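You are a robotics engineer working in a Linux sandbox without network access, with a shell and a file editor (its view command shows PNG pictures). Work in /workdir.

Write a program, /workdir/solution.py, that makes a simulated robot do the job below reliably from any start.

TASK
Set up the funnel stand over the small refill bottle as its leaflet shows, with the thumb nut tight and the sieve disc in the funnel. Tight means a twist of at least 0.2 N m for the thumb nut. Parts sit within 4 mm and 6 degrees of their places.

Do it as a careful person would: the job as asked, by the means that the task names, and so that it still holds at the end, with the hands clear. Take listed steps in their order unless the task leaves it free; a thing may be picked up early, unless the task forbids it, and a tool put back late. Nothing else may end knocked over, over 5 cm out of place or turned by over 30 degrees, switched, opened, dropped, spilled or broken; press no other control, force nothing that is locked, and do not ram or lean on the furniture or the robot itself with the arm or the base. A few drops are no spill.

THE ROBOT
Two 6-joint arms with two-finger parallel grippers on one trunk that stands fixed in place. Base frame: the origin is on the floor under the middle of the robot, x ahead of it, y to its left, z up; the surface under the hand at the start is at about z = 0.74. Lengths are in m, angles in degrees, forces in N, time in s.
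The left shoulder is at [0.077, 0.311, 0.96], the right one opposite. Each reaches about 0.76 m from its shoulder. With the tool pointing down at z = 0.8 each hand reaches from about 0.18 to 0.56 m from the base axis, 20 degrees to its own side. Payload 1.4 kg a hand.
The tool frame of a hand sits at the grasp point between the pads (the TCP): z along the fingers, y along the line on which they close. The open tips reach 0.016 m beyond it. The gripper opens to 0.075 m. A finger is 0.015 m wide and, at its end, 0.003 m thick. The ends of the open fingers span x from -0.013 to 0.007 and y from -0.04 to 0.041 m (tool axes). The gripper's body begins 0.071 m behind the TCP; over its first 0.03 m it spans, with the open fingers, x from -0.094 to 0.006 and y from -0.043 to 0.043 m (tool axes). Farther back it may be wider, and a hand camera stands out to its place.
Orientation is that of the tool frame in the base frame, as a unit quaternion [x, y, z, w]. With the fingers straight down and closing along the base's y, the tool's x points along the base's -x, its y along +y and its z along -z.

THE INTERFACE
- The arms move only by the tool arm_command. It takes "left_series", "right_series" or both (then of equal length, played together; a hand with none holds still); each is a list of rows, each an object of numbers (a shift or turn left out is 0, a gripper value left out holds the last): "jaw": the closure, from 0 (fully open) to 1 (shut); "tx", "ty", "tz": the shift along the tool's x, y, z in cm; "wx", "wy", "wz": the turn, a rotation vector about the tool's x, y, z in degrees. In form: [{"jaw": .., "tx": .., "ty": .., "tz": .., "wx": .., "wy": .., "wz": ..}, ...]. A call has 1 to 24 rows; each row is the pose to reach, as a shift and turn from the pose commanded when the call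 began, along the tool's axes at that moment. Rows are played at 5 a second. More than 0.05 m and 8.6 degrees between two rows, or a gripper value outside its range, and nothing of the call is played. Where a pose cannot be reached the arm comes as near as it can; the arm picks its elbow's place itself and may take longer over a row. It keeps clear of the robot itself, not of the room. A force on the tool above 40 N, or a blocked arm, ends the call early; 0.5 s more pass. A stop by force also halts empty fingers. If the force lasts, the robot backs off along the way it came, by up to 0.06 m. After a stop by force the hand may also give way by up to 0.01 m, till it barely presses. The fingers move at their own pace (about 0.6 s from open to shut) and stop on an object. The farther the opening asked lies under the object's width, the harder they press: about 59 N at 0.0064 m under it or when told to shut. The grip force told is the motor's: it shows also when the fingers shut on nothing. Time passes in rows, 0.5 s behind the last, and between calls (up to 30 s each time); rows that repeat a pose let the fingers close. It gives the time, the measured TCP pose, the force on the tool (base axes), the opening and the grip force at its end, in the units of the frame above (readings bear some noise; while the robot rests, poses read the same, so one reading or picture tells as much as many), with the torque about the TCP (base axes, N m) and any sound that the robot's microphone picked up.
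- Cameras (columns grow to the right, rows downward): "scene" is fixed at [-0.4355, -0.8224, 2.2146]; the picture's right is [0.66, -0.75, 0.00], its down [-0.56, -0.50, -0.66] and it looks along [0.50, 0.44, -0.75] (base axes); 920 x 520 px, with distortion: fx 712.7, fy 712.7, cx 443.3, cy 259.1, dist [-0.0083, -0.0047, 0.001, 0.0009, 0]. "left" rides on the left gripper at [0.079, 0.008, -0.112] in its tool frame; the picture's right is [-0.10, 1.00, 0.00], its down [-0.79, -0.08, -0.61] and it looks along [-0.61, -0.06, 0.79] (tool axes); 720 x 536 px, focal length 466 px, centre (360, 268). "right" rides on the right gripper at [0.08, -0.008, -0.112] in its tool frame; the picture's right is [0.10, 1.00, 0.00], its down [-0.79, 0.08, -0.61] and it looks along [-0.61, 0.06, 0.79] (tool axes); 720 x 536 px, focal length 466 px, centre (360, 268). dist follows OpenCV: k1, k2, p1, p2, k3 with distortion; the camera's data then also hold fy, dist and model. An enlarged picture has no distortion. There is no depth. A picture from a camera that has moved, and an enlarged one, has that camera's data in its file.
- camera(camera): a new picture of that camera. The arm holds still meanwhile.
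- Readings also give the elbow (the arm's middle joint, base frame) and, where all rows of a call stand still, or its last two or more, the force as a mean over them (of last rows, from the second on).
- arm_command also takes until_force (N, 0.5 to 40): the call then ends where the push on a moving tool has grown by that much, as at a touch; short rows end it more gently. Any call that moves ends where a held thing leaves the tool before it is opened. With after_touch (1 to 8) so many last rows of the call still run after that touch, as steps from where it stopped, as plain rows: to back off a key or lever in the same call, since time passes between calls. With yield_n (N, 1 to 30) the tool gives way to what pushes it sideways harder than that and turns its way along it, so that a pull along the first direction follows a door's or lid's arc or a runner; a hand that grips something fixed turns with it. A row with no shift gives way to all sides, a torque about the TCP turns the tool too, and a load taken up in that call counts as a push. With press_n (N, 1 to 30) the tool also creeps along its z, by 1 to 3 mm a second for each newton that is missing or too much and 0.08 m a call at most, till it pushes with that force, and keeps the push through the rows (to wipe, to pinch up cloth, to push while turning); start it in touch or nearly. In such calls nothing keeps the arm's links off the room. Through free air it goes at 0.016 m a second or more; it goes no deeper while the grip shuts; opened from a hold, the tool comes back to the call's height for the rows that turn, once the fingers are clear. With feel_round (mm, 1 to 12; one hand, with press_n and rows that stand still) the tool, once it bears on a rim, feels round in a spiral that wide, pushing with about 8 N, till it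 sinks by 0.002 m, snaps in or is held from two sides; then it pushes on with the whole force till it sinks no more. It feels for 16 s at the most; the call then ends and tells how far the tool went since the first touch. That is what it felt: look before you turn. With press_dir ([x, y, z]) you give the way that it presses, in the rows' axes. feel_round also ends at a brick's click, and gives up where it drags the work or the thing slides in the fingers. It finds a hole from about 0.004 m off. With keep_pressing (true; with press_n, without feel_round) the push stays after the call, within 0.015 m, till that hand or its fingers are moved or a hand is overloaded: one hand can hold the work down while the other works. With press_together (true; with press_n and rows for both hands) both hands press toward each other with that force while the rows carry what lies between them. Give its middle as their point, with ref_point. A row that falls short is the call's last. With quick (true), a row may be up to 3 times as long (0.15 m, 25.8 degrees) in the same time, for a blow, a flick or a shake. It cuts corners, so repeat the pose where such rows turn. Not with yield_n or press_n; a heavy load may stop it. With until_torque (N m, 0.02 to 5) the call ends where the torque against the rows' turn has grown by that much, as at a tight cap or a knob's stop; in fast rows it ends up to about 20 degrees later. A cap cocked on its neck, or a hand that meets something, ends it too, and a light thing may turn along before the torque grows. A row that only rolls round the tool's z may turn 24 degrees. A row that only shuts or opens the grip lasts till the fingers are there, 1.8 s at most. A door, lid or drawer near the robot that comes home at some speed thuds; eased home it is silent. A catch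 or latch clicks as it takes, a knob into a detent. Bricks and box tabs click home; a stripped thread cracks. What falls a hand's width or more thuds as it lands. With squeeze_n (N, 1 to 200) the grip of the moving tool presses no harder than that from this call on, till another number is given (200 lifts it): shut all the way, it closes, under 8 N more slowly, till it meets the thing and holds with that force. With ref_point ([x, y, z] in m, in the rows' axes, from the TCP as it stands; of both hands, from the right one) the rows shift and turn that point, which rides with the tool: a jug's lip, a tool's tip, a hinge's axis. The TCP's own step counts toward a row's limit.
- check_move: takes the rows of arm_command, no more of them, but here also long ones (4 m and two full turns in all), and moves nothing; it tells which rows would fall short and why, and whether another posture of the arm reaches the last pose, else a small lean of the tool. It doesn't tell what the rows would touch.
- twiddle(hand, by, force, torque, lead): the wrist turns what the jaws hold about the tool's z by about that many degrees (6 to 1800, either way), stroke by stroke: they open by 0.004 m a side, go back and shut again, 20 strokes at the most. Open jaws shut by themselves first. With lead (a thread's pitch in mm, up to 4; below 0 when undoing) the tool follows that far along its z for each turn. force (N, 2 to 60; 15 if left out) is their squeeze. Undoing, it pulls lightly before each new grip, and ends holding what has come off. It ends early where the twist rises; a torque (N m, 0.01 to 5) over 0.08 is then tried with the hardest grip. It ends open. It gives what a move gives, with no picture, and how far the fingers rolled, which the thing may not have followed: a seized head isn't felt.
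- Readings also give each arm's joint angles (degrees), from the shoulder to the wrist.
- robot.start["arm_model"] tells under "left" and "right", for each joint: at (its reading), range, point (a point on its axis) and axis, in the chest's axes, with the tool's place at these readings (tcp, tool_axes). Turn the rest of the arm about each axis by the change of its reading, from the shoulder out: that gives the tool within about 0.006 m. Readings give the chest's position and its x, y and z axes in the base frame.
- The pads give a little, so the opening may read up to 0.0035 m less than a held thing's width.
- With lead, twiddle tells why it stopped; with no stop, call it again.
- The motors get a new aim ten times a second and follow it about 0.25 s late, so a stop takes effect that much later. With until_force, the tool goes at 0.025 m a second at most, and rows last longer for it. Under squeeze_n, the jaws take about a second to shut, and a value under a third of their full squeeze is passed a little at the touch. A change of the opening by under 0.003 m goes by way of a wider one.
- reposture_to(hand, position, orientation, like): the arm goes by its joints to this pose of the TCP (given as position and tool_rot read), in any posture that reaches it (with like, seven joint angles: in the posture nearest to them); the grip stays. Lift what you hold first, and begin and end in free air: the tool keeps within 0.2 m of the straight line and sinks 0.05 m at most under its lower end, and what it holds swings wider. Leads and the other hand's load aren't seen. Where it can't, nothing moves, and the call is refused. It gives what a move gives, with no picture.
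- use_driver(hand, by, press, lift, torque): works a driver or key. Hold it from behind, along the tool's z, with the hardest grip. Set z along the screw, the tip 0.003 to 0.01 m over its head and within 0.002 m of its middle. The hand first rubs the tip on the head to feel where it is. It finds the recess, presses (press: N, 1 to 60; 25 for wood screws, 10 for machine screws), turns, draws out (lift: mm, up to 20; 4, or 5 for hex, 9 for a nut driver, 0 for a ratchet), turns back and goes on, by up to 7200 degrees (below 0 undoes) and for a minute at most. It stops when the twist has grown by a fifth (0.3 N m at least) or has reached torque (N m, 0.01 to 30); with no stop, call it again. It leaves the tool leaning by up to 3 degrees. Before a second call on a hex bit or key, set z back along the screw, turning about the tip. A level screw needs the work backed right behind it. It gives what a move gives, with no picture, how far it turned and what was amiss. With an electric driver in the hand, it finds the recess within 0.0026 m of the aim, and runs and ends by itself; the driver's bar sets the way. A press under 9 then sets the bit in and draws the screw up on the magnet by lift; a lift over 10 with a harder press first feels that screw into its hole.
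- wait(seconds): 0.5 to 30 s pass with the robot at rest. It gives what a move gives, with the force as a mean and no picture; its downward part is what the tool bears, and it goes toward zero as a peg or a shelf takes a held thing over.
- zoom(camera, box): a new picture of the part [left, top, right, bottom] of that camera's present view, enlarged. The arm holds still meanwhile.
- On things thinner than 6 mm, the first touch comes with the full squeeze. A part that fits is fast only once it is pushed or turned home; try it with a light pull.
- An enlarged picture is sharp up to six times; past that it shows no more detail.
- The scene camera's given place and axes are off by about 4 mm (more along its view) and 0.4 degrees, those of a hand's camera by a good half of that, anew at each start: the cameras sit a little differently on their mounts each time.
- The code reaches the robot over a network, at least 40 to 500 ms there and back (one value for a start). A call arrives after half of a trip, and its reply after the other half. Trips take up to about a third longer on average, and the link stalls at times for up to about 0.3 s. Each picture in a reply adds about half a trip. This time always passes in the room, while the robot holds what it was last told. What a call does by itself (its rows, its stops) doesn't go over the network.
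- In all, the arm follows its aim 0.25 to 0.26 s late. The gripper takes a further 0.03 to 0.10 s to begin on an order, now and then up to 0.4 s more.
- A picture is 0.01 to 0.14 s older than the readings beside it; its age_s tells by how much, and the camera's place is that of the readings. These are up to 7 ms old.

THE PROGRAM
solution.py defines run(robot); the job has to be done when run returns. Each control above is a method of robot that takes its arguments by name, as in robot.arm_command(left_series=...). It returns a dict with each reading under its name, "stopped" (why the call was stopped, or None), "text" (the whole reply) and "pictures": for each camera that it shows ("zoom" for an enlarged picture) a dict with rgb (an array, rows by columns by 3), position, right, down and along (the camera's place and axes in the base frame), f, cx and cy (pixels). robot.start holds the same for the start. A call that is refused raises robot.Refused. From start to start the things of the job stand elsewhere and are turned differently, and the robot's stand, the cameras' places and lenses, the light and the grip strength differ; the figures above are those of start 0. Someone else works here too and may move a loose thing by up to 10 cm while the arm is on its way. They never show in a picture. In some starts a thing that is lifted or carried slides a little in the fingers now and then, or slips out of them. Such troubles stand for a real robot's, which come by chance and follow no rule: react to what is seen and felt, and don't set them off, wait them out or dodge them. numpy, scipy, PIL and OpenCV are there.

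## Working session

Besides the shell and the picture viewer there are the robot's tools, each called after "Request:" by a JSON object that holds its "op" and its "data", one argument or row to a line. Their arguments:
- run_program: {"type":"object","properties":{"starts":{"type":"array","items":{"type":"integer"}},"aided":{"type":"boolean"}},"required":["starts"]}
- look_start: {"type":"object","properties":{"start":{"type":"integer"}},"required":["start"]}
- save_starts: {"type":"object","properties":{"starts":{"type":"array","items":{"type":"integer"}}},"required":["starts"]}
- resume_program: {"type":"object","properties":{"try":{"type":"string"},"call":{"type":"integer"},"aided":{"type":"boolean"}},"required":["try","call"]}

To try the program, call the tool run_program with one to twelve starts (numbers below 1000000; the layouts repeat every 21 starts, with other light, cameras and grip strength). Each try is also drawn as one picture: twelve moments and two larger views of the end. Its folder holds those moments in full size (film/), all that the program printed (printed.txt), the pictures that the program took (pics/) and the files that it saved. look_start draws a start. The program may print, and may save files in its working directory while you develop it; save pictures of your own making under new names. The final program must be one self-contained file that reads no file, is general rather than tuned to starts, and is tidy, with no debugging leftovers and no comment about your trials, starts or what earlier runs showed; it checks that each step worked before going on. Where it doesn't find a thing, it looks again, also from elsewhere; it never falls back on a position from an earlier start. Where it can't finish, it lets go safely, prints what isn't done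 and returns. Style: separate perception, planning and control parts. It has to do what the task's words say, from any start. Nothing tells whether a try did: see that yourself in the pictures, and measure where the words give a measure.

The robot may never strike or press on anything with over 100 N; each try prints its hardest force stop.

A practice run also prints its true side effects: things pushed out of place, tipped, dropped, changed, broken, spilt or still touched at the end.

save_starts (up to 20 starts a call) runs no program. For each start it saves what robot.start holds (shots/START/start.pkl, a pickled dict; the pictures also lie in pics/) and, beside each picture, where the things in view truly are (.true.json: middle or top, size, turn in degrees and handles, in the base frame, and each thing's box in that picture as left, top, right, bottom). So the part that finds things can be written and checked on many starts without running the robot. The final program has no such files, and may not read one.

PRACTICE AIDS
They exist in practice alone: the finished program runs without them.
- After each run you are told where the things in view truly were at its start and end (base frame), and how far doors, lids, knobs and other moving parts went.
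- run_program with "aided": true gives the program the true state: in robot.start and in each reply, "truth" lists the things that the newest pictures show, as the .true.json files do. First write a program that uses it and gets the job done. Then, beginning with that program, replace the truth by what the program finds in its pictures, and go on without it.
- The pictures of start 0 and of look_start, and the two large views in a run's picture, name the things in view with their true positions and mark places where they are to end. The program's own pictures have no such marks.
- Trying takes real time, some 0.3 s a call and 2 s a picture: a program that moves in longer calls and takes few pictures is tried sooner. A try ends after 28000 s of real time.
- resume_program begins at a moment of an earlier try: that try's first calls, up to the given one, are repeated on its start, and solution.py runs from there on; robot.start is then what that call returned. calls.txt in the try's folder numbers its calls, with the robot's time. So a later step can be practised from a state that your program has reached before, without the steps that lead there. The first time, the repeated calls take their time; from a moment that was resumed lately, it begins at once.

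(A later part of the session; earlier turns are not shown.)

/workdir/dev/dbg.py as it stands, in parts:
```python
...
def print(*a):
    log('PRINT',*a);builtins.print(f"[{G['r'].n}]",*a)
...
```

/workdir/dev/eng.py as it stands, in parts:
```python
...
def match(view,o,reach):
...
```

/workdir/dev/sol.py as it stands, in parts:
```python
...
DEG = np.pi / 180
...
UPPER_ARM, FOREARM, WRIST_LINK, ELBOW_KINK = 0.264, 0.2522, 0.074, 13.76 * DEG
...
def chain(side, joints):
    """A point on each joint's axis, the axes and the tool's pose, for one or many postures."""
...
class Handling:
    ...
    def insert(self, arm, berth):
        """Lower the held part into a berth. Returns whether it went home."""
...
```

```bash
cd /workdir; cat dev/src/55_transfers.py dev/src/60_control.py dev/src/65_contact.py
```

```text
# ======================================================================================
# Planning: how to take a part so that it can also be put where it belongs
# ======================================================================================

BACK_OFF = pose([0, 0, -0.06])
LEANS = np.arange(-180, 180, 7.5) * DEG
LAYOVER_COST = 1.2


@dataclass
class Transfer:
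    side: str
    grip: Grip
    hold: np.ndarray        # the tool's pose in the part's frame
    start: np.ndarray       # the part's pose, turned as it is to be taken
    berth: Berth            # where it is to be left
    cost: float


def holds(part, grip):
    """Tool poses in a part's frame that put the pads, and nothing else, on a grip; and their costs."""
    rotations = np.concatenate([tool_turn(yaw * DEG, LEANS) for yaw in grip.yaws])
    tools = pose((np.array(grip.point) - grip.depth * rotations[..., 2]) * MM, rotations)
    balls = hand_balls(grip.opening * MM)
    room = ((Obstacle(part.bulk).distance(carry(tools, balls[:, :3])) - balls[:, 3]) / balls[:, 4]).min(-1)
    return tools[room > 0], grip.cost + 3 * np.maximum(1 - room[room > 0], 0) ** 2


def handling_strain(space, part, berths, grasps):
    """The strain of each grasp on each twin of a part at each berth, with coming, going, lifting and turning."""
    frames = np.array([berth.frame for berth in berths])[:, None] @ part.twins()
    tools = frames @ grasps[:, None, None]
    lean, slant = np.arcsin(tools[..., 2, 0].clip(-1, 1)), tools[..., 2, 1]
    strain = np.where((tools[..., 2, 2] < 0.3) & (abs(slant) < 0.6), 0, np.inf)
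    hovers = np.multiply.outer([[berth.hover] for berth in berths], Z)
    variants = [(1, tools), (0.6, tools @ BACK_OFF), (0.6, shifted(tools, hovers))]
    strokes = np.array([[berth.seat.stroke * DEG] for berth in berths])
    if strokes.any():
        variants += [(1, frames @ spin(sign * strokes) @ grasps[:, None, None]) for sign in (1, -1)]
    for weight, variant in variants:
        able = np.isfinite(strain)
        if able.any():
            strain[able] = np.maximum(strain[able], weight * space.strain(variant[able]))
    return strain + 0.15 * (lean / (20 * DEG) + 1) ** 2 + 8 * slant ** 2


def table_berths(part, obstacles, count=7):
    """Ways to leave a part on the table, at free spots that are spread over the part of it that is easy to reach."""
    spots = table_grid(0.02).reshape(-1, 3)
    spots = spots[(spots[:, 0] > 0.26) & (spots[:, 0] < 0.54) & (spots[:, 1] > -0.5) & (spots[:, 1] < 0.33)]
    room = np.min([obstacle.distance(spots + height * Z) for obstacle in obstacles[1:] for height in (0.01, 0.07)], 0)
    merit = np.minimum(room - part.shape.radius, 0.08) - 0.15 * abs(spots[:, 0] - 0.38)
    berths = []
    for _ in range(count):
        spot = spots[merit.argmax()]
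        if room[merit.argmax()] > part.shape.radius + 0.01:
            berths += [Berth(shifted(frame, spot * [1, 1, 0])) for rest in part.layovers for frame in part.lying(rest, 30 * DEG)]
        merit[norm(spots - spot, axis=1) < 0.11] = -1
    return berths


def plan_transfer(rig, part, start, goals, layovers, obstacles, variety):
    """The first leg of the easiest way from a berth to one of the goals, with up to two layovers; or None.

    Variety is a random cost on the holds, so that one that has failed is not chosen again and again.
    """
    berths, options, tables = [start, *goals, *layovers], [], []
    for side, grip in itertools.product(SIDES, part.grips):
        grasps, costs = holds(part, grip)
        strain = handling_strain(Space(rig, side, obstacles, grip.opening * MM), part, berths, grasps)
        costs += np.random.default_rng(int(100 * variety)).uniform(0, variety, len(costs))
        tables.append(strain + costs[:, None, None] / 2)
        options += [(side, grip, grasp) for grasp in grasps]
    strain = np.concatenate(tables)
    least = strain.min(-1)
    onward = np.r_[np.inf, np.zeros(len(goals)), np.full(len(layovers), np.inf)]
    for _ in range(2):
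        further = (least + (least + onward).min(1, keepdims=True)).min(0) + LAYOVER_COST
        onward[1:] = np.minimum(onward, further)[1:]
    totals = least[:, :1] + least + onward
    option, target = np.unravel_index(totals.argmin(), totals.shape)
    if np.isinf(totals[option, target]):
        return None
    side, grip, grasp = options[option]
    starts, ends = (berth.frame @ part.twins() for berth in (start, berths[target]))
    sweep = effort(joints_for(side, starts @ grasp)[:, None], joints_for(side, ends @ grasp))
    twin = (strain[option, 0, :, None] + strain[option, target] + 0.5 * sweep).min(1).argmin()
    return Transfer(side, grip, grasp, starts[twin], berths[target], totals[option, target])


def plan_putting(space, tool, load, berths):
    """Of these berths the easiest for a part as it is held, turned as it is to be left; None if none will do."""
    if not berths:
        return None
    strain = handling_strain(space, load.part, berths, inv(load.frame)[None] @ pose(-0.005 * Z))[0]
    frames = np.array([berth.frame for berth in berths])[:, None] @ load.part.twins()
    strain += 0.5 * effort(joints_for(space.side, frames @ inv(load.frame)), joints_for(space.side, tool))
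    berth, twin = np.unravel_index(strain.argmin(), strain.shape)
    return Berth(frames[berth, twin], berths[berth].seat) if np.isfinite(strain.min()) else None


def plan_retreat(space, tool):
    """Where to draw an open hand back to: straight behind it, unless the joints or the room call for another way."""
    ways = np.array([(60, 0), (50, 10), (40, 25), (25, 40), (40, 0), (0, 50), (25, 0)]) * MM
    ends = np.array([shifted(tool @ pose(-back * Z), up * Z) for back, up in ways])
    return ends[(np.minimum(space.strain(ends), 9) + 0.5 * np.arange(len(ends))).argmin()]


def lies_over(upper, upper_frame, part, frame):
    """Whether a thing is in the way of lifting a part."""
    points = carry(frame, part_balls(part)[:, :3]) + np.multiply.outer(np.arange(0.012, 0.07, 0.01), Z)[:, None]
    return Obstacle(upper.bulk, upper_frame).distance(points).min() < 0.008


def easiest_corner(space, mouth, load):
    """The corner of a square hole over which the held post can best be leant."""
    corners = np.array([[1, 1, 0], [1, -1, 0], [-1, 1, 0], [-1, -1, 0]]) @ mouth[:3, :3].T
    frames = np.array([[tilted_in(mouth, corner, 10, 3, height) for height in (16, -2)] for corner in corners])
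    outward = unit((mouth[:3, 3] - shoulder(space.side)) * [1, 1, 0])
    return corners[(space.strain(frames @ inv(load.frame)).max(1) - 0.1 * corners @ outward).argmin()]


def stroke_ends(space, frame, load):
    """How far the held nut can be turned back and on from a pose without strain."""
    ends = []
    for sign in (1, -1):
        angles = sign * np.arange(25, 61, 5) * DEG
        easy = np.cumprod(space.strain(frame @ spin(angles) @ inv(load.frame)) < space.strain(frame @ inv(load.frame)) + 0.5)
        ends.append(angles[max(0, easy.sum() - 1)])
    return ends


def tilted_in(mouth, corner, tilt, inset, height):
    """The post's pose when it leans over a corner of its foot, with that corner inset and raised by so many mm."""
    swing = unit(np.cross(Z, corner)) * tilt * DEG
    return shifted(pivoted(mouth, mouth[:3, 3] + 0.008 * corner, swing), (height * Z - inset * corner) * MM)


def parking(place, part):
    """Berths off the stand where a part can be left: its seat in the holder, and places on the table."""
    return place.berths(part, [HOLDER_SEATS]), table_berths(part, obstacles_in(place))


def plan_move(place, part, goals, variety, *ignored):
    """The first transfer on a loose part's way to one of the goals; None if there is no way."""
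    start, obstacles = place.whereabouts(part), obstacles_in(place, part, *ignored)
    transfer = plan_transfer(place.rig, part, start, goals, [], obstacles, variety)
    if transfer is None or transfer.cost > 2 + variety / 4:
        transfer = plan_transfer(place.rig, part, start, goals, sum(parking(place, part), []), obstacles, variety)
    return transfer


def plan_step(place, part, variety):
    """The part to move next and how, for this one to come on the stand: itself, or one that is in its way.

    The transfer is None if there is no way.
    """
    frame, goals = place.loose[part], place.berths(part, [STAND_SEATS])
    others = [thing for thing in place.loose if thing.grips and thing is not part]
    blockers = [thing for thing in others if lies_over(thing, place.loose[thing], part, frame)]
    transfer = None if blockers else plan_move(place, part, goals, variety)
    if not blockers and (transfer is None or transfer.cost > 3.3 + variety):
        for thing in others:
            if min(norm(place.loose[thing][:2, 3] - end[:2, 3]) for end in (frame, goals[0].frame)) < 0.17:
                eased = plan_move(place, part, goals, variety, thing)
                if eased and (transfer is None or eased.cost < transfer.cost - 1):
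                    blockers.append(thing)
    for thing in blockers:
        for berths in filter(None, parking(place, thing)):
            aside = plan_move(place, thing, berths, variety)
            if aside:
                return thing, aside
    return part, transfer


# ======================================================================================
# Control: moving an arm to true poses
# ======================================================================================

@dataclass
class Load:
    part: Part
    grip: Grip
    frame: np.ndarray       # the part's pose in the tool's frame


class Arm:
    """One arm. Rows count from the last commanded pose, so that is tracked, as is its lead over the tool."""

    def __init__(self, robot, rig, side):
        self.robot, self.rig, self.side = robot, rig, side
        self.note(robot.start)
        self.command, self.lead = self.reading, np.zeros(6)
        self.load, self.shut = None, False

    def note(self, reply):
        side = self.side
        self.reading = read_tool(reply, side)
        self.width, self.torque = reply[side + "_grip_width"], np.array(reply[side + "_wrist_torque"])

    @property
    def tool(self):
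        return self.rig.true_tool(self.side, self.reading)

    @property
    def held(self):
        """The pose of the part in the hand."""
        return self.tool @ self.load.frame

    def commands_for(self, tools, push):
        """Commands for true poses, allowing for friction; push is a force for the held part's foot to exert."""
        joints = self.rig.joints(self.side, np.asarray(tools))
        moves = np.diff(joints, axis=0, prepend=joints_for(self.side, self.reading)[None]) / (0.15 * DEG)
        drags = list(itertools.accumulate(moves, lambda drag, move: np.clip(drag + move, -1, 1), initial=0))
        offsets = FRICTION * drags[1:]
        if push is not None:
            points, axes, reading = chain(self.side, joints)
            foot = (reading @ self.load.frame)[:, None, :3, 3]
            offsets += dot(np.cross(axes, foot - points), np.reshape(push, (-1, 1, 3))) / STIFFNESS
        return [nudged(reading, self.lead) for reading in chain(self.side, joints + offsets)[2]]

    def rows(self, commands):
        steps = (gap(inv(self.command) @ command, pose()) for command in commands)
        return [dict(zip(("tx", "ty", "tz", "wx", "wy", "wz"), np.r_[step[:3] * 100, step[3:] / DEG].tolist()))
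                for step in steps]

    def send(self, commands, width=None, **options):
        """Play up to 24 commanded poses. Returns why the arm stopped early, or None."""
        rows = self.rows(commands)
        if width is not None:
            rows[0]["jaw"], self.shut = float(np.clip(1 - width / OPEN, 0, 1)), width == 0
        try:
            reply = self.robot.arm_command(**{self.side + "_series": rows}, **options)
        except self.robot.Refused as refusal:
            raise Setback(f"the {self.side} arm refused a move ({refusal})")
        self.note(reply)
        stopped = reply["stopped"] or ("out of reach" if "out of reach" in reply["text"] else None)
        self.command = self.reading if stopped else commands[-1]
        if self.load and self.shut and (self.width < 0.4 * self.load.grip.width * MM or "left the tool" in str(stopped)):
            name, self.load = self.load.part.name, None
            raise Setback(f"the {name} is no longer in the fingers")
        return stopped

    def follow(self, tools, width=None, push=None, **options):
        """Go through true poses. Returns why the arm stopped early, or None."""
        commands, last = [], self.command
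        for command in self.commands_for(tools, push):
            commands.extend(straight(last, command, 0.04, 8.4 * DEG))
            last = command
        for first in range(0, len(commands), 24):
            stopped = self.send(commands[first:first + 24], width, **options)
            if stopped:
                return stopped
        return None

    def miss(self, goal):
        """From the tool to a goal, measured at the foot of what it holds."""
        held = self.load.frame if self.load else pose()
        return gap(goal @ held, self.tool @ held)

    def learn(self, goal, gain=0.6):
        """Add to the command's lead what the tool, in free air, is off its goal."""
        limit = np.r_[[0.025] * 3, [3 * DEG] * 3]
        self.lead = np.clip(self.lead + gain * gap(goal, self.tool), -limit, limit)

    def travel(self, tools, width=None):
        """Go through free air."""
        stopped = self.follow(tools, width)
        miss = gap(tools[-1], self.tool)
        if stopped or norm(miss[:3]) > 0.025 or norm(miss[3:]) > 4 * DEG:
            self.command, self.lead = self.reading, np.zeros(6)
            raise Setback(f"the {self.side} arm did not get through ({stopped or 'it fell short'})")
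        self.learn(tools[-1])

    def line(self, goal, step=0.015):
        self.travel(straight(self.tool, goal, step))

    def settle(self, goal, within=1.2 * MM, tries=5):
        """Work against sag and friction until the tool is at its goal."""
        for _ in range(tries):
            if norm(self.miss(goal)[:3]) < within:
                break
            self.travel([goal])

    def carry(self, frames, **options):
        """Take the held part through poses. Returns why the arm stopped early, or None."""
        return self.follow(np.asarray(frames) @ inv(self.load.frame), **options)

    def grip(self, width, squeeze=200):
        return self.send([self.command] * 3, width, squeeze_n=squeeze)


# ======================================================================================
# Control: seating a held part. The arm is soft and feels no small forces, so contact shows by position.
# ======================================================================================

SNUG, TIGHT = 0.25, 0.5     # N m as read; the joints' friction is in it, so it is well over what is asked for
THREAD_START, PITCH = 7, 1  # mm: how far over its seat the nut meets the thread, and how far it sinks in a turn


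def height_over(arm, frame):
    return gap(arm.held, frame)[2] / MM


def descend(arm, frame, heights):
    """Lower the held part to heights in mm over a pose, making up for sag on the way."""
    for height in heights:
        arm.line(shifted(frame, height * MM * Z) @ inv(arm.load.frame), 0.006)


def sink(arm, frame, floor, slack):
    """Let the held part down to floor mm over a pose, in small circles that widen where it catches.

    Returns whether it got there, or to within slack mm of it.
    """
    catches = 0
    while catches < 5:
        height, rows = height_over(arm, frame), np.arange(1, 21 if catches else 11)
        heights = np.maximum(height - 1.5 * rows, max(floor - 1, height - (2 if catches else 15)))
        radii = (0.8 + min(1.2 * catches, 3.6) if catches else 0.6) * np.sqrt(np.sin(np.pi * rows / len(rows)).clip(0))
        offsets = np.c_[radii * np.cos(1.3 * rows), radii * np.sin(1.3 * rows), heights] * MM
        if arm.carry(shifted(frame, offsets), push=-1.0 * Z if catches else None):
            return False
        left = height_over(arm, frame) - floor
        catches = catches + 1 if height - floor - left < 1 else 0
        if left < 1 or (left < slack and catches > 1):
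            return True
    return False


def enter_by_corner(arm, mouth, corner):
    """Start the sharp-edged post into a square hole: low corner first, over into the hole's corner, then upright."""
    descend(arm, tilted_in(mouth, corner, 10, 3, 0), [16, 12, 8, 5, 2])
    arm.carry([tilted_in(mouth, corner, 10, 3, height) for height in (0, -1, -2, -2, -2)],
              push=np.outer([0.2, 0.4, 0.6, 0.8, 1], -Z))
    arm.carry([tilted_in(mouth, corner, 10, inset, -2) for inset in (2, 1, 0, 0, -0.3, 0, -0.3, 0)],
              push=np.outer([0, 0, 0, 0.25, 0.5, 0.8, 0.8, 0.8], corner) - Z)
    arm.carry([tilted_in(mouth, corner, tilt, 0, 0.4 * tilt - 6) for tilt in (9, 8, 7, 6, 5, 4, 3, 2, 1, 0, 0)],
              push=0.5 * corner - 1.2 * Z)


class Screwing:
    """Turns the held nut down its stud, in strokes between two angles about its seat."""

    def __init__(self, arm, seat, first, last):
        self.arm, self.seat, self.first, self.last = arm, seat, first, last
        self.load, self.height = arm.load, min(height_over(arm, seat), THREAD_START)

    @property
    def angle(self):
        return gap(self.arm.tool @ self.load.frame, self.seat)[5]

    def tools(self, start, end, step):
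        angles = np.linspace(start, end, int(abs(end - start) / step) + 2)[1:]
        return shifted(self.seat, self.height * MM * Z) @ spin(angles) @ inv(self.load.frame)

    def run_down(self):
        """A brisk stroke. Returns whether the nut has met resistance."""
        start = self.angle
        stopped = self.arm.follow(self.tools(start, self.last, 7 * DEG), push=-1.0 * Z, until_torque=SNUG)
        self.height = max(0, self.height - (start - self.angle) / (2 * np.pi) * PITCH)
        return bool(stopped)

    def tighten(self):
        """A stroke in small steps, with the twist read after each. Returns whether the nut is tight."""
        for tool in self.tools(self.angle, self.last, 5 * DEG):
            self.arm.follow([tool] * 2, push=-1.0 * Z)
            if self.arm.torque[2] > TIGHT:
                return True
        return False

    def regrip(self):
        """Let go of the nut, swing back and take it again; lower, if the fingers miss it."""
        arm = self.arm
        arm.follow([arm.tool])
        arm.load = None
        for _ in range(3):
            arm.grip(0.038)
            tools = self.tools(self.angle, self.first, 8 * DEG)
            arm.follow(tools)
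            arm.settle(tools[-1], 1.5 * MM, 3)
            arm.grip(0)
            if self.load.grip.fits(arm.width):
                arm.load = self.load
                return
            self.height -= 1.5
        raise Setback("the fingers keep missing the thumb nut")

    def drive(self):
        """Returns whether the nut came tight. That must show in two grips, since a finger might have met something."""
        proofs = 0
        for _ in range(int((THREAD_START / PITCH + 4) * 2 * np.pi / (self.first - self.last))):
            proofs = proofs + 1 if (proofs or self.run_down()) and self.tighten() else 0
            if proofs == 2:
                return True
            self.regrip()
        return False
```

```bash
cd /workdir; cat dev/src/70_handling.py dev/src/80_job.py
```

```text
# ======================================================================================
# Control: looking around, taking parts and putting them down
# ======================================================================================

class Handling:
    def __init__(self, robot):
        self.rig = Rig(robot.start)
        self.arms = {side: Arm(robot, self.rig, side) for side in SIDES}
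        self.place = Workplace(robot, self.rig, self.arms)
        self.unexplored, self.rng = UNEXPLORED, np.random.default_rng(0)

    def space(self, arm, width=None, load=True, but=()):
        partner = self.arms[other(arm.side)]
        obstacles = obstacles_in(self.place, *but) + self.unexplored + arm_obstacles(self.rig, partner.side, partner.tool)
        return Space(self.rig, arm.side, obstacles, arm.width if width is None else width, arm.load if load else None)

    def go(self, arm, tool, width=None):
        """Take an arm through free air; the partner makes room if need be."""
        for _ in range(2):
            space = self.space(arm, max(arm.width, width or 0))
            for wanted in (0.03, 0.015, 0.006):
                route = space.route(arm.tool, tool, wanted)
                if route is not None:
                    return arm.travel(route, width)
            partner = self.arms[other(arm.side)]
            route = self.space(partner).route(partner.tool, self.resting(partner), 0.015)
            if route is not None and not partner.load:
                partner.travel(route)
        raise Setback(f"there is no free way for the {arm.side} arm")

    def resting(self, arm):
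        return self.rig.links(arm.side, RESTING_JOINTS[arm.side])[2]

    def rest(self, *arms):
        for arm in arms or self.arms.values():
            if norm(gap(self.resting(arm), arm.tool)[:3]) > 0.03:
                self.go(arm, self.resting(arm))

    def looks(self, plan):
        """Views from pairs of hand and tool pose, as far as these can be reached."""
        for side, tool in plan:
            self.rest(self.arms[other(side)])
            if self.space(self.arms[side]).route(self.arms[side].tool, tool, 0.015) is not None:
                self.go(self.arms[side], tool, 0)
                yield self.place.view(side)

    def survey(self):
        """Look over the table, correct the readings by the base, and find the things in what was seen."""
        self.rest()
        views = [self.place.view("scene")]
        plan = searching_looks([self.space(arm) for arm in self.arms.values()], None, 12, self.rng)
        views += self.looks(sorted(plan[:8], key=lambda look: look[0]))
        sighted = [view for view in views if self.place.sight_base(view)]
        if not sighted and not any(self.place.sight_base(view) for view in self.looks(plan[8:])):
            raise Setback("the stand's base was not found")
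        for side in reversed(SIDES):
            self.rest(self.arms[other(side)])
            plan = circling_looks(self.space(self.arms[side]), self.rig.base[:3, 3] + 0.02 * Z, 7)
            good = 0
            for view in self.looks((side, tool) for tool in plan):
                views.append(view)
                good += self.place.sight_base(view)
                if good == 4:
                    break
            if good < 2:
                raise Setback(f"the {side} camera did not show the base well")
        views = [self.place.corrected(view) for view in views]
        for part in self.place.missing:
            self.place.find(part, views)
        self.rest()
        self.unexplored = []

    def search(self, focus):
        """Look for the missing things from above, from one place after the other."""
        self.rest()
        self.unexplored = UNEXPLORED
        try:
            views = [self.place.view("scene")]
            spaces = [self.space(arm) for arm in self.arms.values() if not arm.load]
            for view in self.looks(searching_looks(spaces, focus, 10, self.rng)):
                views.append(view)
                for part in self.place.missing:
                    if self.place.find(part, views) or (len(views) > 3 and self.place.find(part, views[-2:], ANYHOW)):
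                        self.inspect(part)
                if not self.place.missing:
                    return
        finally:
            self.unexplored = []
        raise Setback("not found: " + ", ".join(part.name for part in self.place.missing))

    def inspect(self, part):
        """Make sure of a thing by a look from nearby, with a free hand."""
        point = carry(self.place.loose[part], part.shape.middle)
        arms = sorted((arm for arm in self.arms.values() if not arm.load), key=lambda arm: -point[1] * SIDES[arm.side])
        plan = ((arm.side, tool) for arm in arms for tool in circling_looks(self.space(arm), point, 2))
        for view in self.looks(plan):
            if Outline(part.shape, self.place.loose[part], view, self.place.screens(part)).share > 0.5:
                return self.place.examine(part, view)

    def watch(self, arm, point):
        """Bring a hand's camera to where it sees what the other hand does at a point."""
        space, partner = self.space(arm), self.arms[other(arm.side)]
        for tool in watching_looks(space, arm.tool, point, partner.tool, obstacles_in(self.place))[:5]:
            route = space.route(arm.tool, tool)
            if route is not None:
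                return arm.travel(route)

    def side_views(self, arm, point):
        return [self.place.zoom(camera, point, 0.15) for camera in (other(arm.side), "scene")]

    def approach(self, arm, part, transfer):
        """Bring the open hand near a part, looking until two views agree on its pose. Returns that pose."""
        place, frame = self.place, transfer.start
        self.rest(self.arms[other(arm.side)])
        self.go(arm, frame @ transfer.hold @ BACK_OFF, transfer.grip.opening * MM)
        for looks in range(5):
            view = place.view(arm.side)
            place.examine(part, view)
            if not looks:
                place.review(view, frame[:3, 3], part)
            if part not in place.loose or not part.near(place.loose[part], transfer.start, 20, 12):
                break
            before, frame = frame, part.nearest(place.loose[part], transfer.start)
            if looks and part.near(frame, before, 3, 3):
                return frame
            tools = frame @ transfer.hold @ pose(np.outer([0, 0.02, 0.04], -Z))
            if np.isinf(self.space(arm, but=[part]).strain(tools)).any():
                raise Setback(f"there is no room to grip the {part.name}")
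            arm.line(tools[-1], 0.01)
        raise Setback(f"the {part.name} is not where it was")

    def grasp(self, part, transfer):
        """Go to a part, see where it is now and grip it. Returns the arm."""
        arm, grip = self.arms[transfer.side], transfer.grip
        frame = self.approach(arm, part, transfer)
        tool = frame @ transfer.hold
        try:
            for back in (0.02, 0):
                arm.line(tool @ pose(-back * Z), 0.01)
            arm.settle(tool)
            arm.grip(0, part.squeeze)
            if not grip.fits(arm.width):
                raise Setback(f"the fingers did not close well on the {part.name}")
        except Setback:
            self.let_go(arm, grip)
            raise
        del self.place.loose[part]
        frame = inv(arm.tool) @ frame
        arm.load = Load(part, grip, shifted(frame, -Y * carry(frame, np.array(grip.point) * MM)[1]))
        return arm

    def move(self, part, transfer):
        """Take a part and leave it in the transfer's berth. A nut that is on its stud is not lifted, but only turned."""
        start = self.place.whereabouts(part)
        threaded = part is NUT and NUT.near(start.frame, transfer.berth.frame, THREAD_START + 3, 10)
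        arm = self.grasp(part, transfer)
        if threaded:
            self.leave(arm, replace(transfer.berth, frame=NUT.nearest(transfer.berth.frame, arm.held)))
        else:
            arm.line(shifted(arm.tool, start.hover * Z))
            self.place.check_load(arm)
            self.put(arm, [transfer.berth])

    def let_go(self, arm, grip):
        """Take the strain off the hand, open it and draw it back."""
        arm.load = None
        arm.follow([arm.tool])
        arm.grip(grip.opening * MM)
        arm.line(plan_retreat(self.space(arm), arm.tool))

    def hover(self, arm, berths):
        """Bring the held part over the easiest of the berths and measure where it is in relation to that."""
        part = arm.load.part
        for _ in range(4):
            berth = plan_putting(self.space(arm, arm.load.grip.opening * MM, False), arm.tool, arm.load, berths)
            if berth is None:
                raise Setback(f"the {part.name} cannot be put there as it is held")
            berths, above = [berth], shifted(berth.frame, berth.hover * Z)
            self.go(arm, above @ inv(arm.load.frame))
            arm.settle(above @ inv(arm.load.frame), 3 * MM, 2)
            point = above[:3, 3] - 0.005 * Z
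            if berth.seat.receiver:
                self.watch(self.arms[other(arm.side)], point)
            view = self.place.check_load(arm)
            if berth.seat.receiver:
                frame = self.place.gauge(part, arm.held, berth.seat.receiver, [view, *self.side_views(arm, point)])[0]
                arm.load.frame = inv(arm.tool) @ frame
            if part.near(arm.held, above, 12, 6):
                return berth
        raise Setback(f"the {part.name} keeps shifting in the fingers")

    def insert(self, arm, berth):
        """Lower the held part into a berth. Returns whether it went home."""
        part, entry = arm.load.part, berth.seat.entry
        if part is POST and entry:
            mouth = shifted(berth.frame, entry * MM * Z)
            enter_by_corner(arm, mouth, easiest_corner(self.space(arm, load=False), mouth, arm.load))
        else:
            narrows = berth.seat.narrows
            descend(arm, berth.frame, [*np.arange(entry + 5, narrows + 20, -15), *narrows + np.array([14, 10, 7, 4, 2])])
        if berth.seat.stroke:
            return sink(arm, berth.frame, 8, 3)
        return sink(arm, berth.frame, 0, np.clip(entry / 2, 2.2, 4) if entry else 8)

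    def put(self, arm, berths):
        """Leave the held part in one of the berths."""
        for _ in range(3):
            berth = self.hover(arm, berths)
            if self.insert(arm, berth):
                return self.leave(arm, berth)
            arm.follow([arm.tool])
            arm.line(shifted(berth.frame, berth.hover * Z) @ inv(arm.load.frame), 0.01)
        raise Setback(f"the {arm.load.part.name} would not go into its place")

    def leave(self, arm, berth):
        """Let go of a part that is in its berth, the nut after screwing it down, and see that it is there."""
        part, grip, tight = arm.load.part, arm.load.grip, True
        try:
            if berth.seat.stroke:
                self.rest(self.arms[other(arm.side)])
                ends = stroke_ends(self.space(arm, 0.04, False), berth.frame, arm.load)
                tight = Screwing(arm, berth.frame, *ends).drive()
        finally:
            self.place.loose[part] = berth.frame
            self.let_go(arm, grip)
        view = self.place.view(arm.side)
        if berth.seat is STAND_SEATS[part]:
            self.confirm(arm, part, berth, view, tight)
        else:
            self.place.examine(part, view)

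    def confirm(self, arm, part, berth, view, tight):
        """Count a part as mounted if the cameras show it in its place on the stand."""
        point = berth.frame[:3, 3] + 0.01 * Z
        if berth.seat.stroke:
            self.watch(self.arms[other(arm.side)], point)
        frame, doubt = self.place.gauge(part, berth.frame, berth.seat.receiver, [view, *self.side_views(arm, point)], belief(3, 3))
        del self.place.loose[part]
        if np.isinf(doubt):
            raise Setback(f"the {part.name} does not show in its place")
        if not tight or not part.near(frame, berth.frame, *berth.seat.limits):
            self.place.loose[part] = frame
            raise Setback(f"the {part.name} does not sit right")
        self.place.mounted.append(part)


# ======================================================================================
# The job
# ======================================================================================

MOST_MOVES, MOST_SETBACKS = 60, 10


class Job:
    def __init__(self, robot):
        self.handling = Handling(robot)
        self.place, self.arms = self.handling.place, self.handling.arms.values()
        self.last_place, self.setbacks, self.sought = None, 0, set()

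    @property
    def undone(self):
        return [part for part in STAND_SEATS if part not in self.place.mounted]

    def park_loads(self):
        for arm in self.arms:
            if arm.load:
                self.handling.put(arm, sum(parking(self.place, arm.load.part), []))

    def move(self):
        """Do the next thing that brings the job on."""
        missing = set(self.place.missing)
        self.sought &= missing
        if self.handling.unexplored:
            self.handling.survey()
        elif missing - self.sought or self.undone[0] in missing:
            self.sought = missing
            self.handling.search(self.last_place)
        elif any(arm.load for arm in self.arms):
            self.park_loads()
        else:
            part, transfer = plan_step(self.place, self.undone[0], 0.4 * max(0, self.setbacks - 1))
            self.last_place = self.place.loose[part][:3, 3]
            if transfer is None:
                del self.place.loose[part]
                raise Setback(f"there is no way to take the {part.name}")
            self.handling.move(part, transfer)

    def do(self):
        for _ in range(MOST_MOVES):
            left = len(self.undone)
            if not left or self.setbacks == MOST_SETBACKS:
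                return
            try:
                self.move()
            except Setback as setback:
                print(f"Setback: {setback}.")
                self.setbacks += 1
            if len(self.undone) < left:
                self.setbacks = 0

    def withdraw(self):
        for step in (self.park_loads, self.handling.rest):
            try:
                step()
            except Setback as setback:
                print(f"Setback: {setback}.")


def run(robot):
    job = Job(robot)
    job.do()
    job.withdraw()
    if job.undone:
        print("Not in place: " + ", ".join(part.name for part in job.undone) + ".")
    else:
        print("The funnel stand is set up.")
```

```bash
cd /workdir; cat dev/lg.sh; tail -32 runs/031_start2/log.txt | cut -c1-220
```

```text
#!/bin/bash
# lg.sh RUNGLOB from to [exclude-regex] : part of a log
for f in /workdir/runs/$1/log.txt; do echo "== $f"; awk -F'[][ ]' -v a=${2:-0} -v b=${3:-99999} '$2>=a && $2<=b' $f | grep -v "${4:-^$}" | sed 's/  */ /g' | cut -c1-${W:-170} | head -${N:-60}; done
[0 0s] MOVE cpu 1
[25 69s]   base scene False 0.96/1.00
[25 69s]   base left False 0.46/0.87
[25 69s]   base left False 0.28/0.92
[25 69s]   base left False 0.28/0.92
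[25 69s]   base left False 0.28/0.92
[25 69s]   base right False 0.28/0.92
[25 69s]   base right True 0.74/0.94
[25 69s]   base right False 0.74/0.94
[25 69s]   base right True 0.74/1.00
[27 76s]   base right True 0.71/1.00
[30 86s]   base right True 0.77/0.97
[33 97s]   base right True 0.72/1.00
[36 106s]   base right True 0.82/0.93
[41 120s]   base left True 0.74/1.00
[44 129s]   base left True 0.74/1.00
[47 140s]   base left True 0.73/1.00
[50 148s]   base left True 0.71/0.98
[50 148s]   find leaflet 17 [644.  13. 742.] 61 T:[0.742, 0.006, 0.873] y-93.0 t0
[50 148s]   find holder 17 [510. 131. 742.] 0 T:[0.513, 0.129, 0.78] y-70.0 t0
[50 148s]   find post 17 [529.  84. 755.] 0 T:[0.53, 0.082, 0.849] y-70.0 t0
[50 148s] PRINT   ~~~~~~~~~~^^^^^^^^^^^^^^^^^^^^^^^^^^^^^^^^^^^^^^^^^^
  File "solution.py", line 763, in colour_map
    red, green, blue = np.moveaxis(np.log(sample(view.soft, view.pixels(points))) - view.table_colour, -1, 0)
                                          ~~~~~~^^^^^^^^^^^^^^^^^^^^^^^^^^^^^^^^
  File "solution.py", line 639, in sample
    return cv2.remap(image, places.astype(np.float32), None, cv2.INTER_LINEAR, borderMode=cv2.BORDER_REPLICATE)
           ~~~~~~~~~^^^^^^^^^^^^^^^^^^^^^^^^^^^^^^^^^^^^^^^^^^^^^^^^^^^^^^^^^^^^^^^^^^^^^^^^^^^^^^^^^^^^^^^^^^^
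cv2.error: OpenCV(4.12.0) /io/opencv/modules/imgproc/src/imgwarp.cpp:1703: error: (-215:Assertion failed) !_map1.empty() in function 'remap'
```

```bash
cd /workdir; for s in 15 3 17; do echo == $s; grep -E "screw|run_down|tighten|gauge ring|gauge funnel|gauge sieve" runs/031_start$s/log.txt | cut -c1-175 | awk 'NR<=5 || NR%5==0 || /tighten|gauge|screwed/' | head -22; done
```

```text
== 15
[178 398s]  gauge funnel [ 0.3 -3.9  0.3 -0.2  0.3 -0. ] sd 0.5 T:[0.563, 0.247, 0.882] y-38.0 t1
[235 509s]  gauge ring arm [-0.9 -1.8 -2.6  0.  -0.6 -0. ] sd 1.7 T:[0.519, -0.046, 0.971] y-90.0 t1
[250 531s]  gauge ring arm [-0.3 -0.1  3.8  0.1  4.5 -0. ] sd 1.6 T:[0.52, -0.049, 0.923] y-90.0 t5
[278 586s]  screw 50 -45
[279 589s]       run_down False 44 h 5.9 [ 4.   1.8 10.3] M 0.09 w 25.3 N 0.946 118.0 A [0.52, -0.049, 0.923] -90.0 5 P -90.0
[310 651s]       run_down False 95 h 4.6 [1.9 1.7 3.4] M 0.03 w 25.7 N 0.944 7.0 A [0.519, -0.048, 0.923] -90.0 4 P -90.0
[345 717s]       run_down False 95 h 3.3 [ 3.4 -1.1  3.4] M 0.08 w 26.0 N 0.943 -106.0 A [0.519, -0.049, 0.923] -90.0 5 P -90.0
[373 778s]       run_down False 95 h 1.9 [2.3 0.2 2. ] M 0.12 w 25.6 N 0.942 140.0 A [0.519, -0.049, 0.923] -90.0 5 P -90.0
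[401 839s]       run_down False 95 h 0.6 [2.3 0.2 2.7] M 0.12 w 25.3 N 0.94 26.0 A [0.518, -0.049, 0.924] -91.0 3 P -90.0
[425 883s]       tighten True 22 h 0.0 [ 2.7  1.9 -1.5] M 0.54 w 25.5 N 0.94 125.0 A [0.515, -0.048, 0.927] -95.0 0 P -92.0
[433 893s]       tighten True 3 h 0.0 [-1.8  1.  -7.5] M 0.63 w 25.7 N 0.94 123.0 A [0.512, -0.048, 0.927] -98.0 0 P -92.0
[433 893s]  screwed True
[463 942s]  gauge funnel [0. 0. 0. 0. 0. 0.] sd inf T:[0.523, -0.084, 0.993] y-113.0 t0
[483 976s]  gauge funnel [ 0.8 -0.6  0.2 -0.5  0.2 -0. ] sd 0.7 T:[0.515, -0.085, 0.91] y-113.0 t0
[501 1011s]  gauge sieve disc [ 3.  -3.1 -1.9  0.2  0.1  0. ] sd 0.7 T:[0.52, -0.085, 0.981] y-77.0 t0
[515 1031s]  gauge sieve disc [-0.6  0.1  0.5 -0.7 -0.3  0. ] sd 0.6 T:[0.512, -0.085, 0.949] y-78.0 t0
== 3
[225 586s]  gauge ring arm [-1.2 -2.2 -1.  -0.3 -0.   0.7] sd 2.2 T:[0.567, -0.199, 0.973] y-90.0 t1
[238 602s]  gauge ring arm [ 0.4 -0.1  0.2  0.5  4.2 -0.2] sd 1.9 T:[0.57, -0.199, 0.923] y-90.0 t5
[268 670s]  screw 45 -40
[269 673s]       run_down False 40 h 6.6 [ 0.  -0.   6.1] M 0.10 w 25.1 N 0.946 -36.0 A [0.568, -0.198, 0.923] -91.0 4 P -91.0
[277 688s]       run_down False 85 h 6.4 [1.1 1.7 4.5] M 0.07 w 25.7 N 0.945 -120.0 A [0.569, -0.198, 0.923] -91.0 4 P -91.0
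[306 750s]       run_down False 85 h 5.2 [0.9 1.  2.7] M 0.17 w 25.6 N 0.944 178.0 A [0.568, -0.198, 0.923] -91.0 4 P -91.0
[335 812s]       run_down False 85 h 4.0 [1.4 0.7 3.8] M 0.03 w 25.3 N 0.943 115.0 A [0.568, -0.198, 0.923] -91.0 4 P -91.0
[364 876s]       run_down False 85 h 2.8 [0.2 1.4 3.4] M 0.13 w 25.3 N 0.942 52.0 A [0.568, -0.198, 0.923] -91.0 4 P -91.0
[399 946s]       run_down False 85 h 1.7 [-0.2  0.3  0.6] M 0.13 w 25.0 N 0.941 -10.0 A [0.568, -0.199, 0.923] -91.0 4 P -91.0
[428 1008s]       run_down True 27 h 0.6 [ 0.3  1.5 -3.1] M 0.03 w 25.3 N 0.94 -14.0 A [0.568, -0.197, 0.927] -92.0 0 P -90.0
[433 1013s]       tighten True 21 h 0.6 [ 0.9  0.9 -2.7] M 0.52 w 25.2 N 0.94 -32.0 A [0.566, -0.198, 0.927] -94.0 0 P -92.0
[439 1021s]       tighten True 8 h 0.6 [0.9 1.7 0.3] M 0.54 w 25.7 N 0.94 -36.0 A [0.566, -0.198, 0.927] -94.0 0 P -92.0
[439 1021s]  screwed True
[493 1186s]  gauge funnel [ 6.6 -2.2 -2.4  0.5 -2.  -0. ] sd 0.7 T:[0.57, -0.236, 0.989] y-143.0 t0
[511 1213s]  gauge funnel [ 0.2  0.9  0.4 -0.2  0.1  0. ] sd 0.6 T:[0.567, -0.235, 0.909] y-143.0 t0
[534 1258s]  gauge sieve disc [ 0.9 -2.1 -0.3  0.1  0.4  0. ] sd 0.6 T:[0.57, -0.236, 0.983] y26.0 t0
[549 1282s]  gauge sieve disc [-0.4  1.1  0.7 -0.5 -0.9  0. ] sd 0.5 T:[0.566, -0.234, 0.949] y25.0 t0
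== 17
[171 391s]  gauge funnel [ 1.  -3.3  1.4  0.1 -0.3  0. ] sd 0.4 T:[0.574, 0.193, 0.881] y77.0 t1
[203 444s]  gauge ring arm [-0.5  1.1 -1.9 -0.1 -0.5  0.1] sd 1.9 T:[0.471, -0.046, 0.974] y-90.0 t1
[219 469s]  gauge ring arm [ 0.9  0.4  1.7  0.   4.7 -0.4] sd 1.6 T:[0.47, -0.049, 0.923] y-90.0 t5
[246 520s]  screw 55 -60
[247 524s]       run_down False 60 h 6.7 [-0.3  0.9  6. ] M 0.10 w 25.5 N 0.946 145.0 A [0.47, -0.049, 0.923] -90.0 4 P -90.0
[279 591s]       run_down False 115 h 5.1 [-1.  -0.5  5.6] M 0.10 w 25.7 N 0.944 -68.0 A [0.469, -0.049, 0.923] -91.0 4 P -91.0
[307 655s]       run_down False 115 h 3.5 [-0.4  0.1  3.3] M 0.07 w 25.1 N 0.942 79.0 A [0.469, -0.048, 0.923] -91.0 4 P -91.0
[335 719s]       run_down False 115 h 1.9 [-0.1 -0.7  1.7] M 0.09 w 24.9 N 0.941 -133.0 A [0.469, -0.048, 0.923] -91.0 4 P -91.0
[361 775s]       tighten True 26 h 0.8 [-0.1  0.4  1.3] M 0.56 w 25.5 N 0.94 166.0 A [0.466, -0.048, 0.927] -94.0 0 P -92.0
[366 782s]       tighten True 3 h 0.8 [-0.5  2.   1.8] M 0.57 w 25.8 N 0.94 165.0 A [0.466, -0.048, 0.927] -94.0 0 P -92.0
[366 782s]  screwed True
[394 828s]  gauge funnel [ 6.8  1.9 -1.6 -0.4 -0.4  0. ] sd 0.7 T:[0.472, -0.086, 0.992] y26.0 t1
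[414 863s]  gauge funnel [ 3.3 -1.1  0.5 -0.6 -0.3 -0. ] sd 3.1 T:[0.465, -0.087, 0.994] y25.0 t0
[432 888s]  gauge funnel [-0.1  0.9  0.2  0.2  0.2  0. ] sd 0.5 T:[0.467, -0.085, 0.909] y25.0 t0
[450 927s]  gauge sieve disc [ 3.2 -0.8 -0.4  0.2  0.1 -0. ] sd 0.6 T:[0.469, -0.086, 0.981] y161.0 t0
[464 944s]  gauge sieve disc [ 0.9  1.3  1.  -0.3 -0.9 -0. ] sd 0.6 T:[0.468, -0.084, 0.949] y162.0 t0
```

```bash
cd /workdir; dev/lg.sh 031_start15 262 290 | cut -c1-200; dev/lg.sh 031_start15 405 440 | cut -c1-200; awk '$1>=418 && $1<=435' runs/031_start15/raw.txt | cut -c1-330
```

```text
== /workdir/runs/031_start15/log.txt
[262 558s] grip w 25.3 miss [-0.8 0.7 -0.1] shift [-0.9 -0.6 -1.5 -0.1 0.2 -0. ]
[264 559s] load ['0.93/0.75'] [ 0.9 0.8 -0.4 0.1 -0.8 -0.1] w 25.3 d56
[269 573s] load ['0.88/0.74'] [-0.3 -0.5 0.1 -0.2 -0.1 0.1] w 25.3 d57
[271 573s] right 0.67/0.20 0.88/0.74 [-1.9 2.5 -2.9 0.1 -0.1 -0. ] d58
[271 573s] left 0.78/0.18 0.68/0.54 [-2.4 0.6 -2.6 -0.1 0.9 -0. ] d59
[271 573s] scene 0.00/0.00 0.00/0.00 [0. 0. 0. 0. 0. 0.] d60
[271 573s] gauge thumb nut [-2.1 2. -2.2 0.1 0.3 -0. ] sd 1.7 T:[0.518, 0.011, 0.972] y162.0 t1
[276 578s] descended [ 0. -0.2 2. -0.2 -0.1 -0. ] lead [ 2.9 -0.8 4.9 0.5 -0.8 -0.4]
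[277 581s] carry 10 [-0.4 -0.7 6. 0.1 0.1 0. ] M -0.02 w 25.3 
[277 581s] insert True
[278 586s] screw 50 -45
[279 589s] run_down False 44 h 5.9 [ 4. 1.8 10.3] M 0.09 w 25.3 N 0.946 118.0 A [0.52, -0.049, 0.923] -90.0 5 P -90.0
[287 603s] run_down False 94 h 5.6 [2.9 3. 0.7] M 0.12 w 25.8 N 0.945 25.0 A [0.518, -0.048, 0.923] -91.0 4 P -91.0
== /workdir/runs/031_start15/log.txt
[409 854s] run_down False 95 h 0.4 [ 0.9 1.8 -2.1] M 0.16 w 25.7 N 0.94 -69.0 A [0.515, -0.049, 0.925] -94.0 2 P -91.0
[415 866s] run_down False 95 h 0.1 [ 2. -0. 1.1] M 0.14 w 25.7 N 0.94 -163.0 A [0.516, -0.049, 0.926] -93.0 1 P -90.0
[420 878s] TEXT ['stopped in row 9 (right hand): the torque grew by the amount asked; the commanded pose is now the measured one']
[420 878s] run_down True 52 h 0.0 [ 1.3 2.5 -1.1] M 0.03 w 25.5 N 0.94 146.0 A [0.516, -0.048, 0.927] -93.0 0 P -90.0
[425 883s] tighten True 22 h 0.0 [ 2.7 1.9 -1.5] M 0.54 w 25.5 N 0.94 125.0 A [0.515, -0.048, 0.927] -95.0 0 P -92.0
[433 893s] tighten True 3 h 0.0 [-1.8 1. -7.5] M 0.63 w 25.7 N 0.94 123.0 A [0.512, -0.048, 0.927] -98.0 0 P -92.0
[433 893s] screwed True
[440 902s] right 0.85/0.14 0.85/0.90 [-1.3 -1.4 1.5 0.8 -0.7 0. ] d61
[440 902s] left 0.78/0.28 0.84/1.00 [-0.3 0.3 3.5 -0. -0.2 -0. ] d62
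[440 902s] scene 0.90/0.09 0.00/0.00 [ 0. 0. 0. -0. 0. 0.] d63
[440 902s] gauge thumb nut [-0.2 -0.4 1.6 0.3 -0.4 0. ] sd 1.8 T:[0.52, 0.009, 0.94] y125.0 t0
[440 902s] MOVE cpu 79
[440 902s] TAKE funnel left 0 lean 53 cost 0.8 -> ring arm
418 right 12 {'tx': -0.18, 'ty': -1.01, 'tz': 0.01, 'wx': -56.13, 'wy': 7.4, 'wz': -76.13} {} [0.5136, 0.0047, 0.9577] [27.5, 51.1, 0.0, 40.2, 62.4, 59.6, -38.4] [12.2, 6.0, 3.4] [-0.08, 0.1, -0.09] ["right joints allow a turn about the tool's z of: [160.0, -80.0]"]
419 right 3 {'tx': -0.0, 'ty': 0.0, 'tz': 0.0, 'wx': 0.0, 'wy': 0.0, 'wz': -0.0} {'squeeze_n': 200} [0.5129, 0.0042, 0.957] [27.4, 51.2, 0.0, 40.1, 62.8, 59.2, -38.6] [4.0, 2.3, 2.1] [-0.24, 0.09, -0.03] ["right joints allow a turn about the tool's z of: [160.0, -80.0]"]
420 right 14 {'tx': -0.04, 'ty': 0.39, 'tz': 1.16, 'wx': 56.68, 'wy': -5.2, 'wz': 76.3} {'until_torque': 0.25} [0.5123, 0.0125, 0.9566] [33.9, 38.2, 0.0, 64.4, 39.3, 90.9, 12.6] [0.6, -0.6, -0.1] [-0.01, -0.01, 0.03] ["right joints allow a turn about the tool's z of: [100.0, -130.0]", 'stopped in row 9 (right hand): the torque g
421 right 2 {'tx': 0.66, 'ty': -0.39, 'tz': 0.26, 'wx': 3.92, 'wy': 1.36, 'wz': 3.64} {} [0.5132, 0.0127, 0.956] [34.4, 38.7, 0.0, 63.6, 40.1, 93.5, 16.1] [0.0, -0.8, -0.1] [-0.01, 0.17, 0.25] ["right joints allow a turn about the tool's z of: [100.0, -140.0]"]
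422 right 2 {'tx': -0.01, 'ty': 0.04, 'tz': 0.03, 'wx': 2.82, 'wy': -0.33, 'wz': 3.85} {} [0.5134, 0.0138, 0.9556] [35.0, 39.5, 0.0, 62.2, 41.4, 96.2, 19.9] [-8.5, -8.1, -0.3] [0.18, -0.09, 0.42] ["right joints allow a turn about the tool's z of: [90.0, -140.0]"]
423 right 2 {'tx': -0.01, 'ty': 0.04, 'tz': 0.04, 'wx': 2.82, 'wy': -0.33, 'wz': 3.86} {} [0.5138, 0.014, 0.9556] [35.6, 39.9, 0.0, 61.4, 42.4, 99.3, 24.2] [-1.1, -3.2, -0.4] [0.18, 0.04, 0.39] ["right joints allow a turn about the tool's z of: [90.0, -150.0]"]
424 right 2 {'tx': -0.01, 'ty': 0.05, 'tz': 0.04, 'wx': 2.82, 'wy': -0.34, 'wz': 3.87} {} [0.5146, 0.0147, 0.9555] [36.3, 41.4, 0.0, 58.5, 45.2, 102.4, 28.8] [-0.8, -0.7, 1.5] [0.25, -0.05, 0.49] ["right joints allow a turn about the tool's z of: [80.0, -150.0]"]
425 right 2 {'tx': -0.01, 'ty': 0.05, 'tz': 0.04, 'wx': 2.82, 'wy': -0.34, 'wz': 3.87} {} [0.5147, 0.015, 0.9551] [36.8, 42.5, 0.0, 56.4, 47.4, 105.2, 33.1] [-2.4, -3.4, 1.0] [0.25, 0.0, 0.54] ["right joints allow a turn about the tool's z of: [80.0, -160.0]"]
426 right 1 {'tx': -0.74, 'ty': 0.48, 'tz': -0.27, 'wx': -2.14, 'wy': -0.81, 'wz': -1.28} {} [0.5148, 0.0158, 0.9558] [36.8, 43.2, 0.0, 54.8, 48.5, 104.9, 32.8] [9.1, 6.3, 3.9] [0.16, 0.04, 0.14] ["right joints allow a turn about the tool's z of: [80.0, -150.0]"]
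427 right 3 {'tx': 0.0, 'ty': 0.0, 'tz': 0.0, 'wx': 0.0, 'wy': 0.0, 'wz': 0.0} {'squeeze_n': 200} [0.5153, 0.0152, 0.9553] [36.7, 43.3, 0.0, 54.9, 48.6, 105.0, 32.8] [-1.3, -1.9, -0.6] [-0.01, -0.01, 0.04] ["right joints allow a turn about the tool's z of: [80.0, -150.0]"]
428 right 10 {'tx': -0.04, 'ty': -1.07, 'tz': -0.21, 'wx': -43.61, 'wy': 5.05, 'wz': -59.12} {} [0.5153, 0.0043, 0.9576] [27.3, 51.9, 0.0, 38.6, 63.3, 59.2, -38.2] [-10.2, -4.5, -3.0] [-0.02, -0.06, -0.04] ["right joints allow a turn about the tool's z of: [160.0, -80.0]"]
429 right 1 {'tx': -0.19, 'ty': 0.27, 'tz': -0.21, 'wx': 0.08, 'wy': 0.05, 'wz': -0.26} {} [0.5117, 0.0046, 0.9546] [27.6, 51.6, 0.0, 39.7, 63.2, 59.6, -38.2] [12.6, 4.5, 2.7] [0.0, 0.08, 0.03] ["right joints allow a turn about the tool's z of: [160.0, -80.0]"]
430 right 1 {'tx': -0.16, 'ty': -0.4, 'tz': -0.06, 'wx': 0.17, 'wy': -0.67, 'wz': -0.41} {} [0.5167, 0.0047, 0.9653] [27.3, 51.9, 0.0, 37.2, 64.0, 59.1, -38.8] [-7.1, -3.9, -2.0] [0.02, -0.06, -0.02] ["right joints allow a turn about the tool's z of: [70.0, -80.0]"]
431 right 1 {'tx': 0.53, 'ty': 0.25, 'tz': 0.7, 'wx': -0.48, 'wy': 0.89, 'wz': 0.44} {} [0.5132, 0.0041, 0.9492] [27.4, 52.2, 0.0, 39.8, 62.9, 59.2, -38.8] [2.5, 1.0, 2.3] [-0.04, 0.11, -0.01] ["right joints allow a turn about the tool's z of: [160.0, -80.0]"]
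432 right 3 {'tx': 0.0, 'ty': 0.0, 'tz': 0.0, 'wx': -0.0, 'wy': 0.0, 'wz': -0.0} {'squeeze_n': 200} [0.5127, 0.0041, 0.9501] [27.4, 52.3, 0.0, 39.5, 63.3, 59.2, -39.1] [-4.2, -2.1, 0.5] [-0.01, -0.02, 0.12] ["right joints allow a turn about the tool's z of: [160.0, -80.0]"]
433 right 2 {'tx': -0.19, 'ty': 0.18, 'tz': -0.48, 'wx': 2.99, 'wy': -0.12, 'wz': 3.61} {} [0.5115, 0.0051, 0.9503] [27.8, 48.9, 0.0, 45.9, 58.2, 60.4, -35.9] [4.3, 0.0, 0.7] [-0.03, 0.22, 0.63] ["right joints allow a turn about the tool's z of: [150.0, -80.0]"]
434 right 1 {'tx': 0.16, 'ty': 0.0, 'tz': 0.36, 'wx': -1.34, 'wy': -0.54, 'wz': -1.84} {} [0.5116, 0.0047, 0.9502] [27.7, 48.8, 0.0, 46.2, 58.0, 60.1, -36.5] [4.0, 0.7, 0.7] [0.06, 0.22, 0.28] ["right joints allow a turn about the tool's z of: [160.0, -80.0]"]
435 right 3 {'tx': 0.0, 'ty': 0.0, 'tz': 0.0, 'wx': -0.0, 'wy': 0.0, 'wz': 0.0} {'squeeze_n': 200} [0.5115, 0.0049, 0.9502] [27.7, 48.8, 0.0, 46.1, 58.1, 60.1, -36.4] [3.4, 1.1, 0.1] [0.0, -0.05, 0.08] ["right joints allow a turn about the tool's z of: [160.0, -80.0]"]
```

```bash
cd /workdir; cat > tmp/cmd.py <<'E'
import sys,re,ast
sys.path.insert(0,'dev')
from sol import *
np.set_printoptions(precision=2,suppress=True,linewidth=200)
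run,a,b=sys.argv[1],int(sys.argv[2]),int(sys.argv[3])
cmd=None
for l in open(f'runs/{run}/raw.txt'):
    m=re.match(r"(\d+) (\w+) (\d+) (\{.*?\}) (\{.*?\}) (\[.*?\]) (\[.*?\]) (\[.*?\]) (\[.*?\]) (.*)",l)
    n=int(m[1])
    if n<a or n>b: continue
    side=m[2];row=ast.literal_eval(m[4]);p=np.array(ast.literal_eval(m[6]));j=np.array(ast.literal_eval(m[7]))
    q=np.array([j[0],j[1],j[3],j[4],j[5]-90,j[6]])*DEG
    if cmd is None:
        for s4 in (1,-1):
          for s5 in (1,-1):
            for k in (0,ELBOW_KINK):
              qq=q*[1,1,1,1,s4,s5]+[0,0,k,0,0,0]; print(s4,s5,k,(chain(side,qq)[2][:3,3]-p)*1e3)
        cmd=1
E
python3 tmp/cmd.py 031_start15 428 428
```

```text
1 1 0 [  67.03 -156.83   25.81]
1 1 0.24015730507441974 [  29.8  -176.05  -42.5 ]
1 -1 0 [  56.52 -109.65    0.81]
1 -1 0.24015730507441974 [  13.69 -131.76  -69.71]
-1 1 0 [-0.15  0.15  0.81]
-1 1 0.24015730507441974 [-42.98 -21.96 -69.71]
-1 -1 0 [-32.52  36.04  25.81]
-1 -1 0.24015730507441974 [-69.75  16.82 -42.5 ]
```

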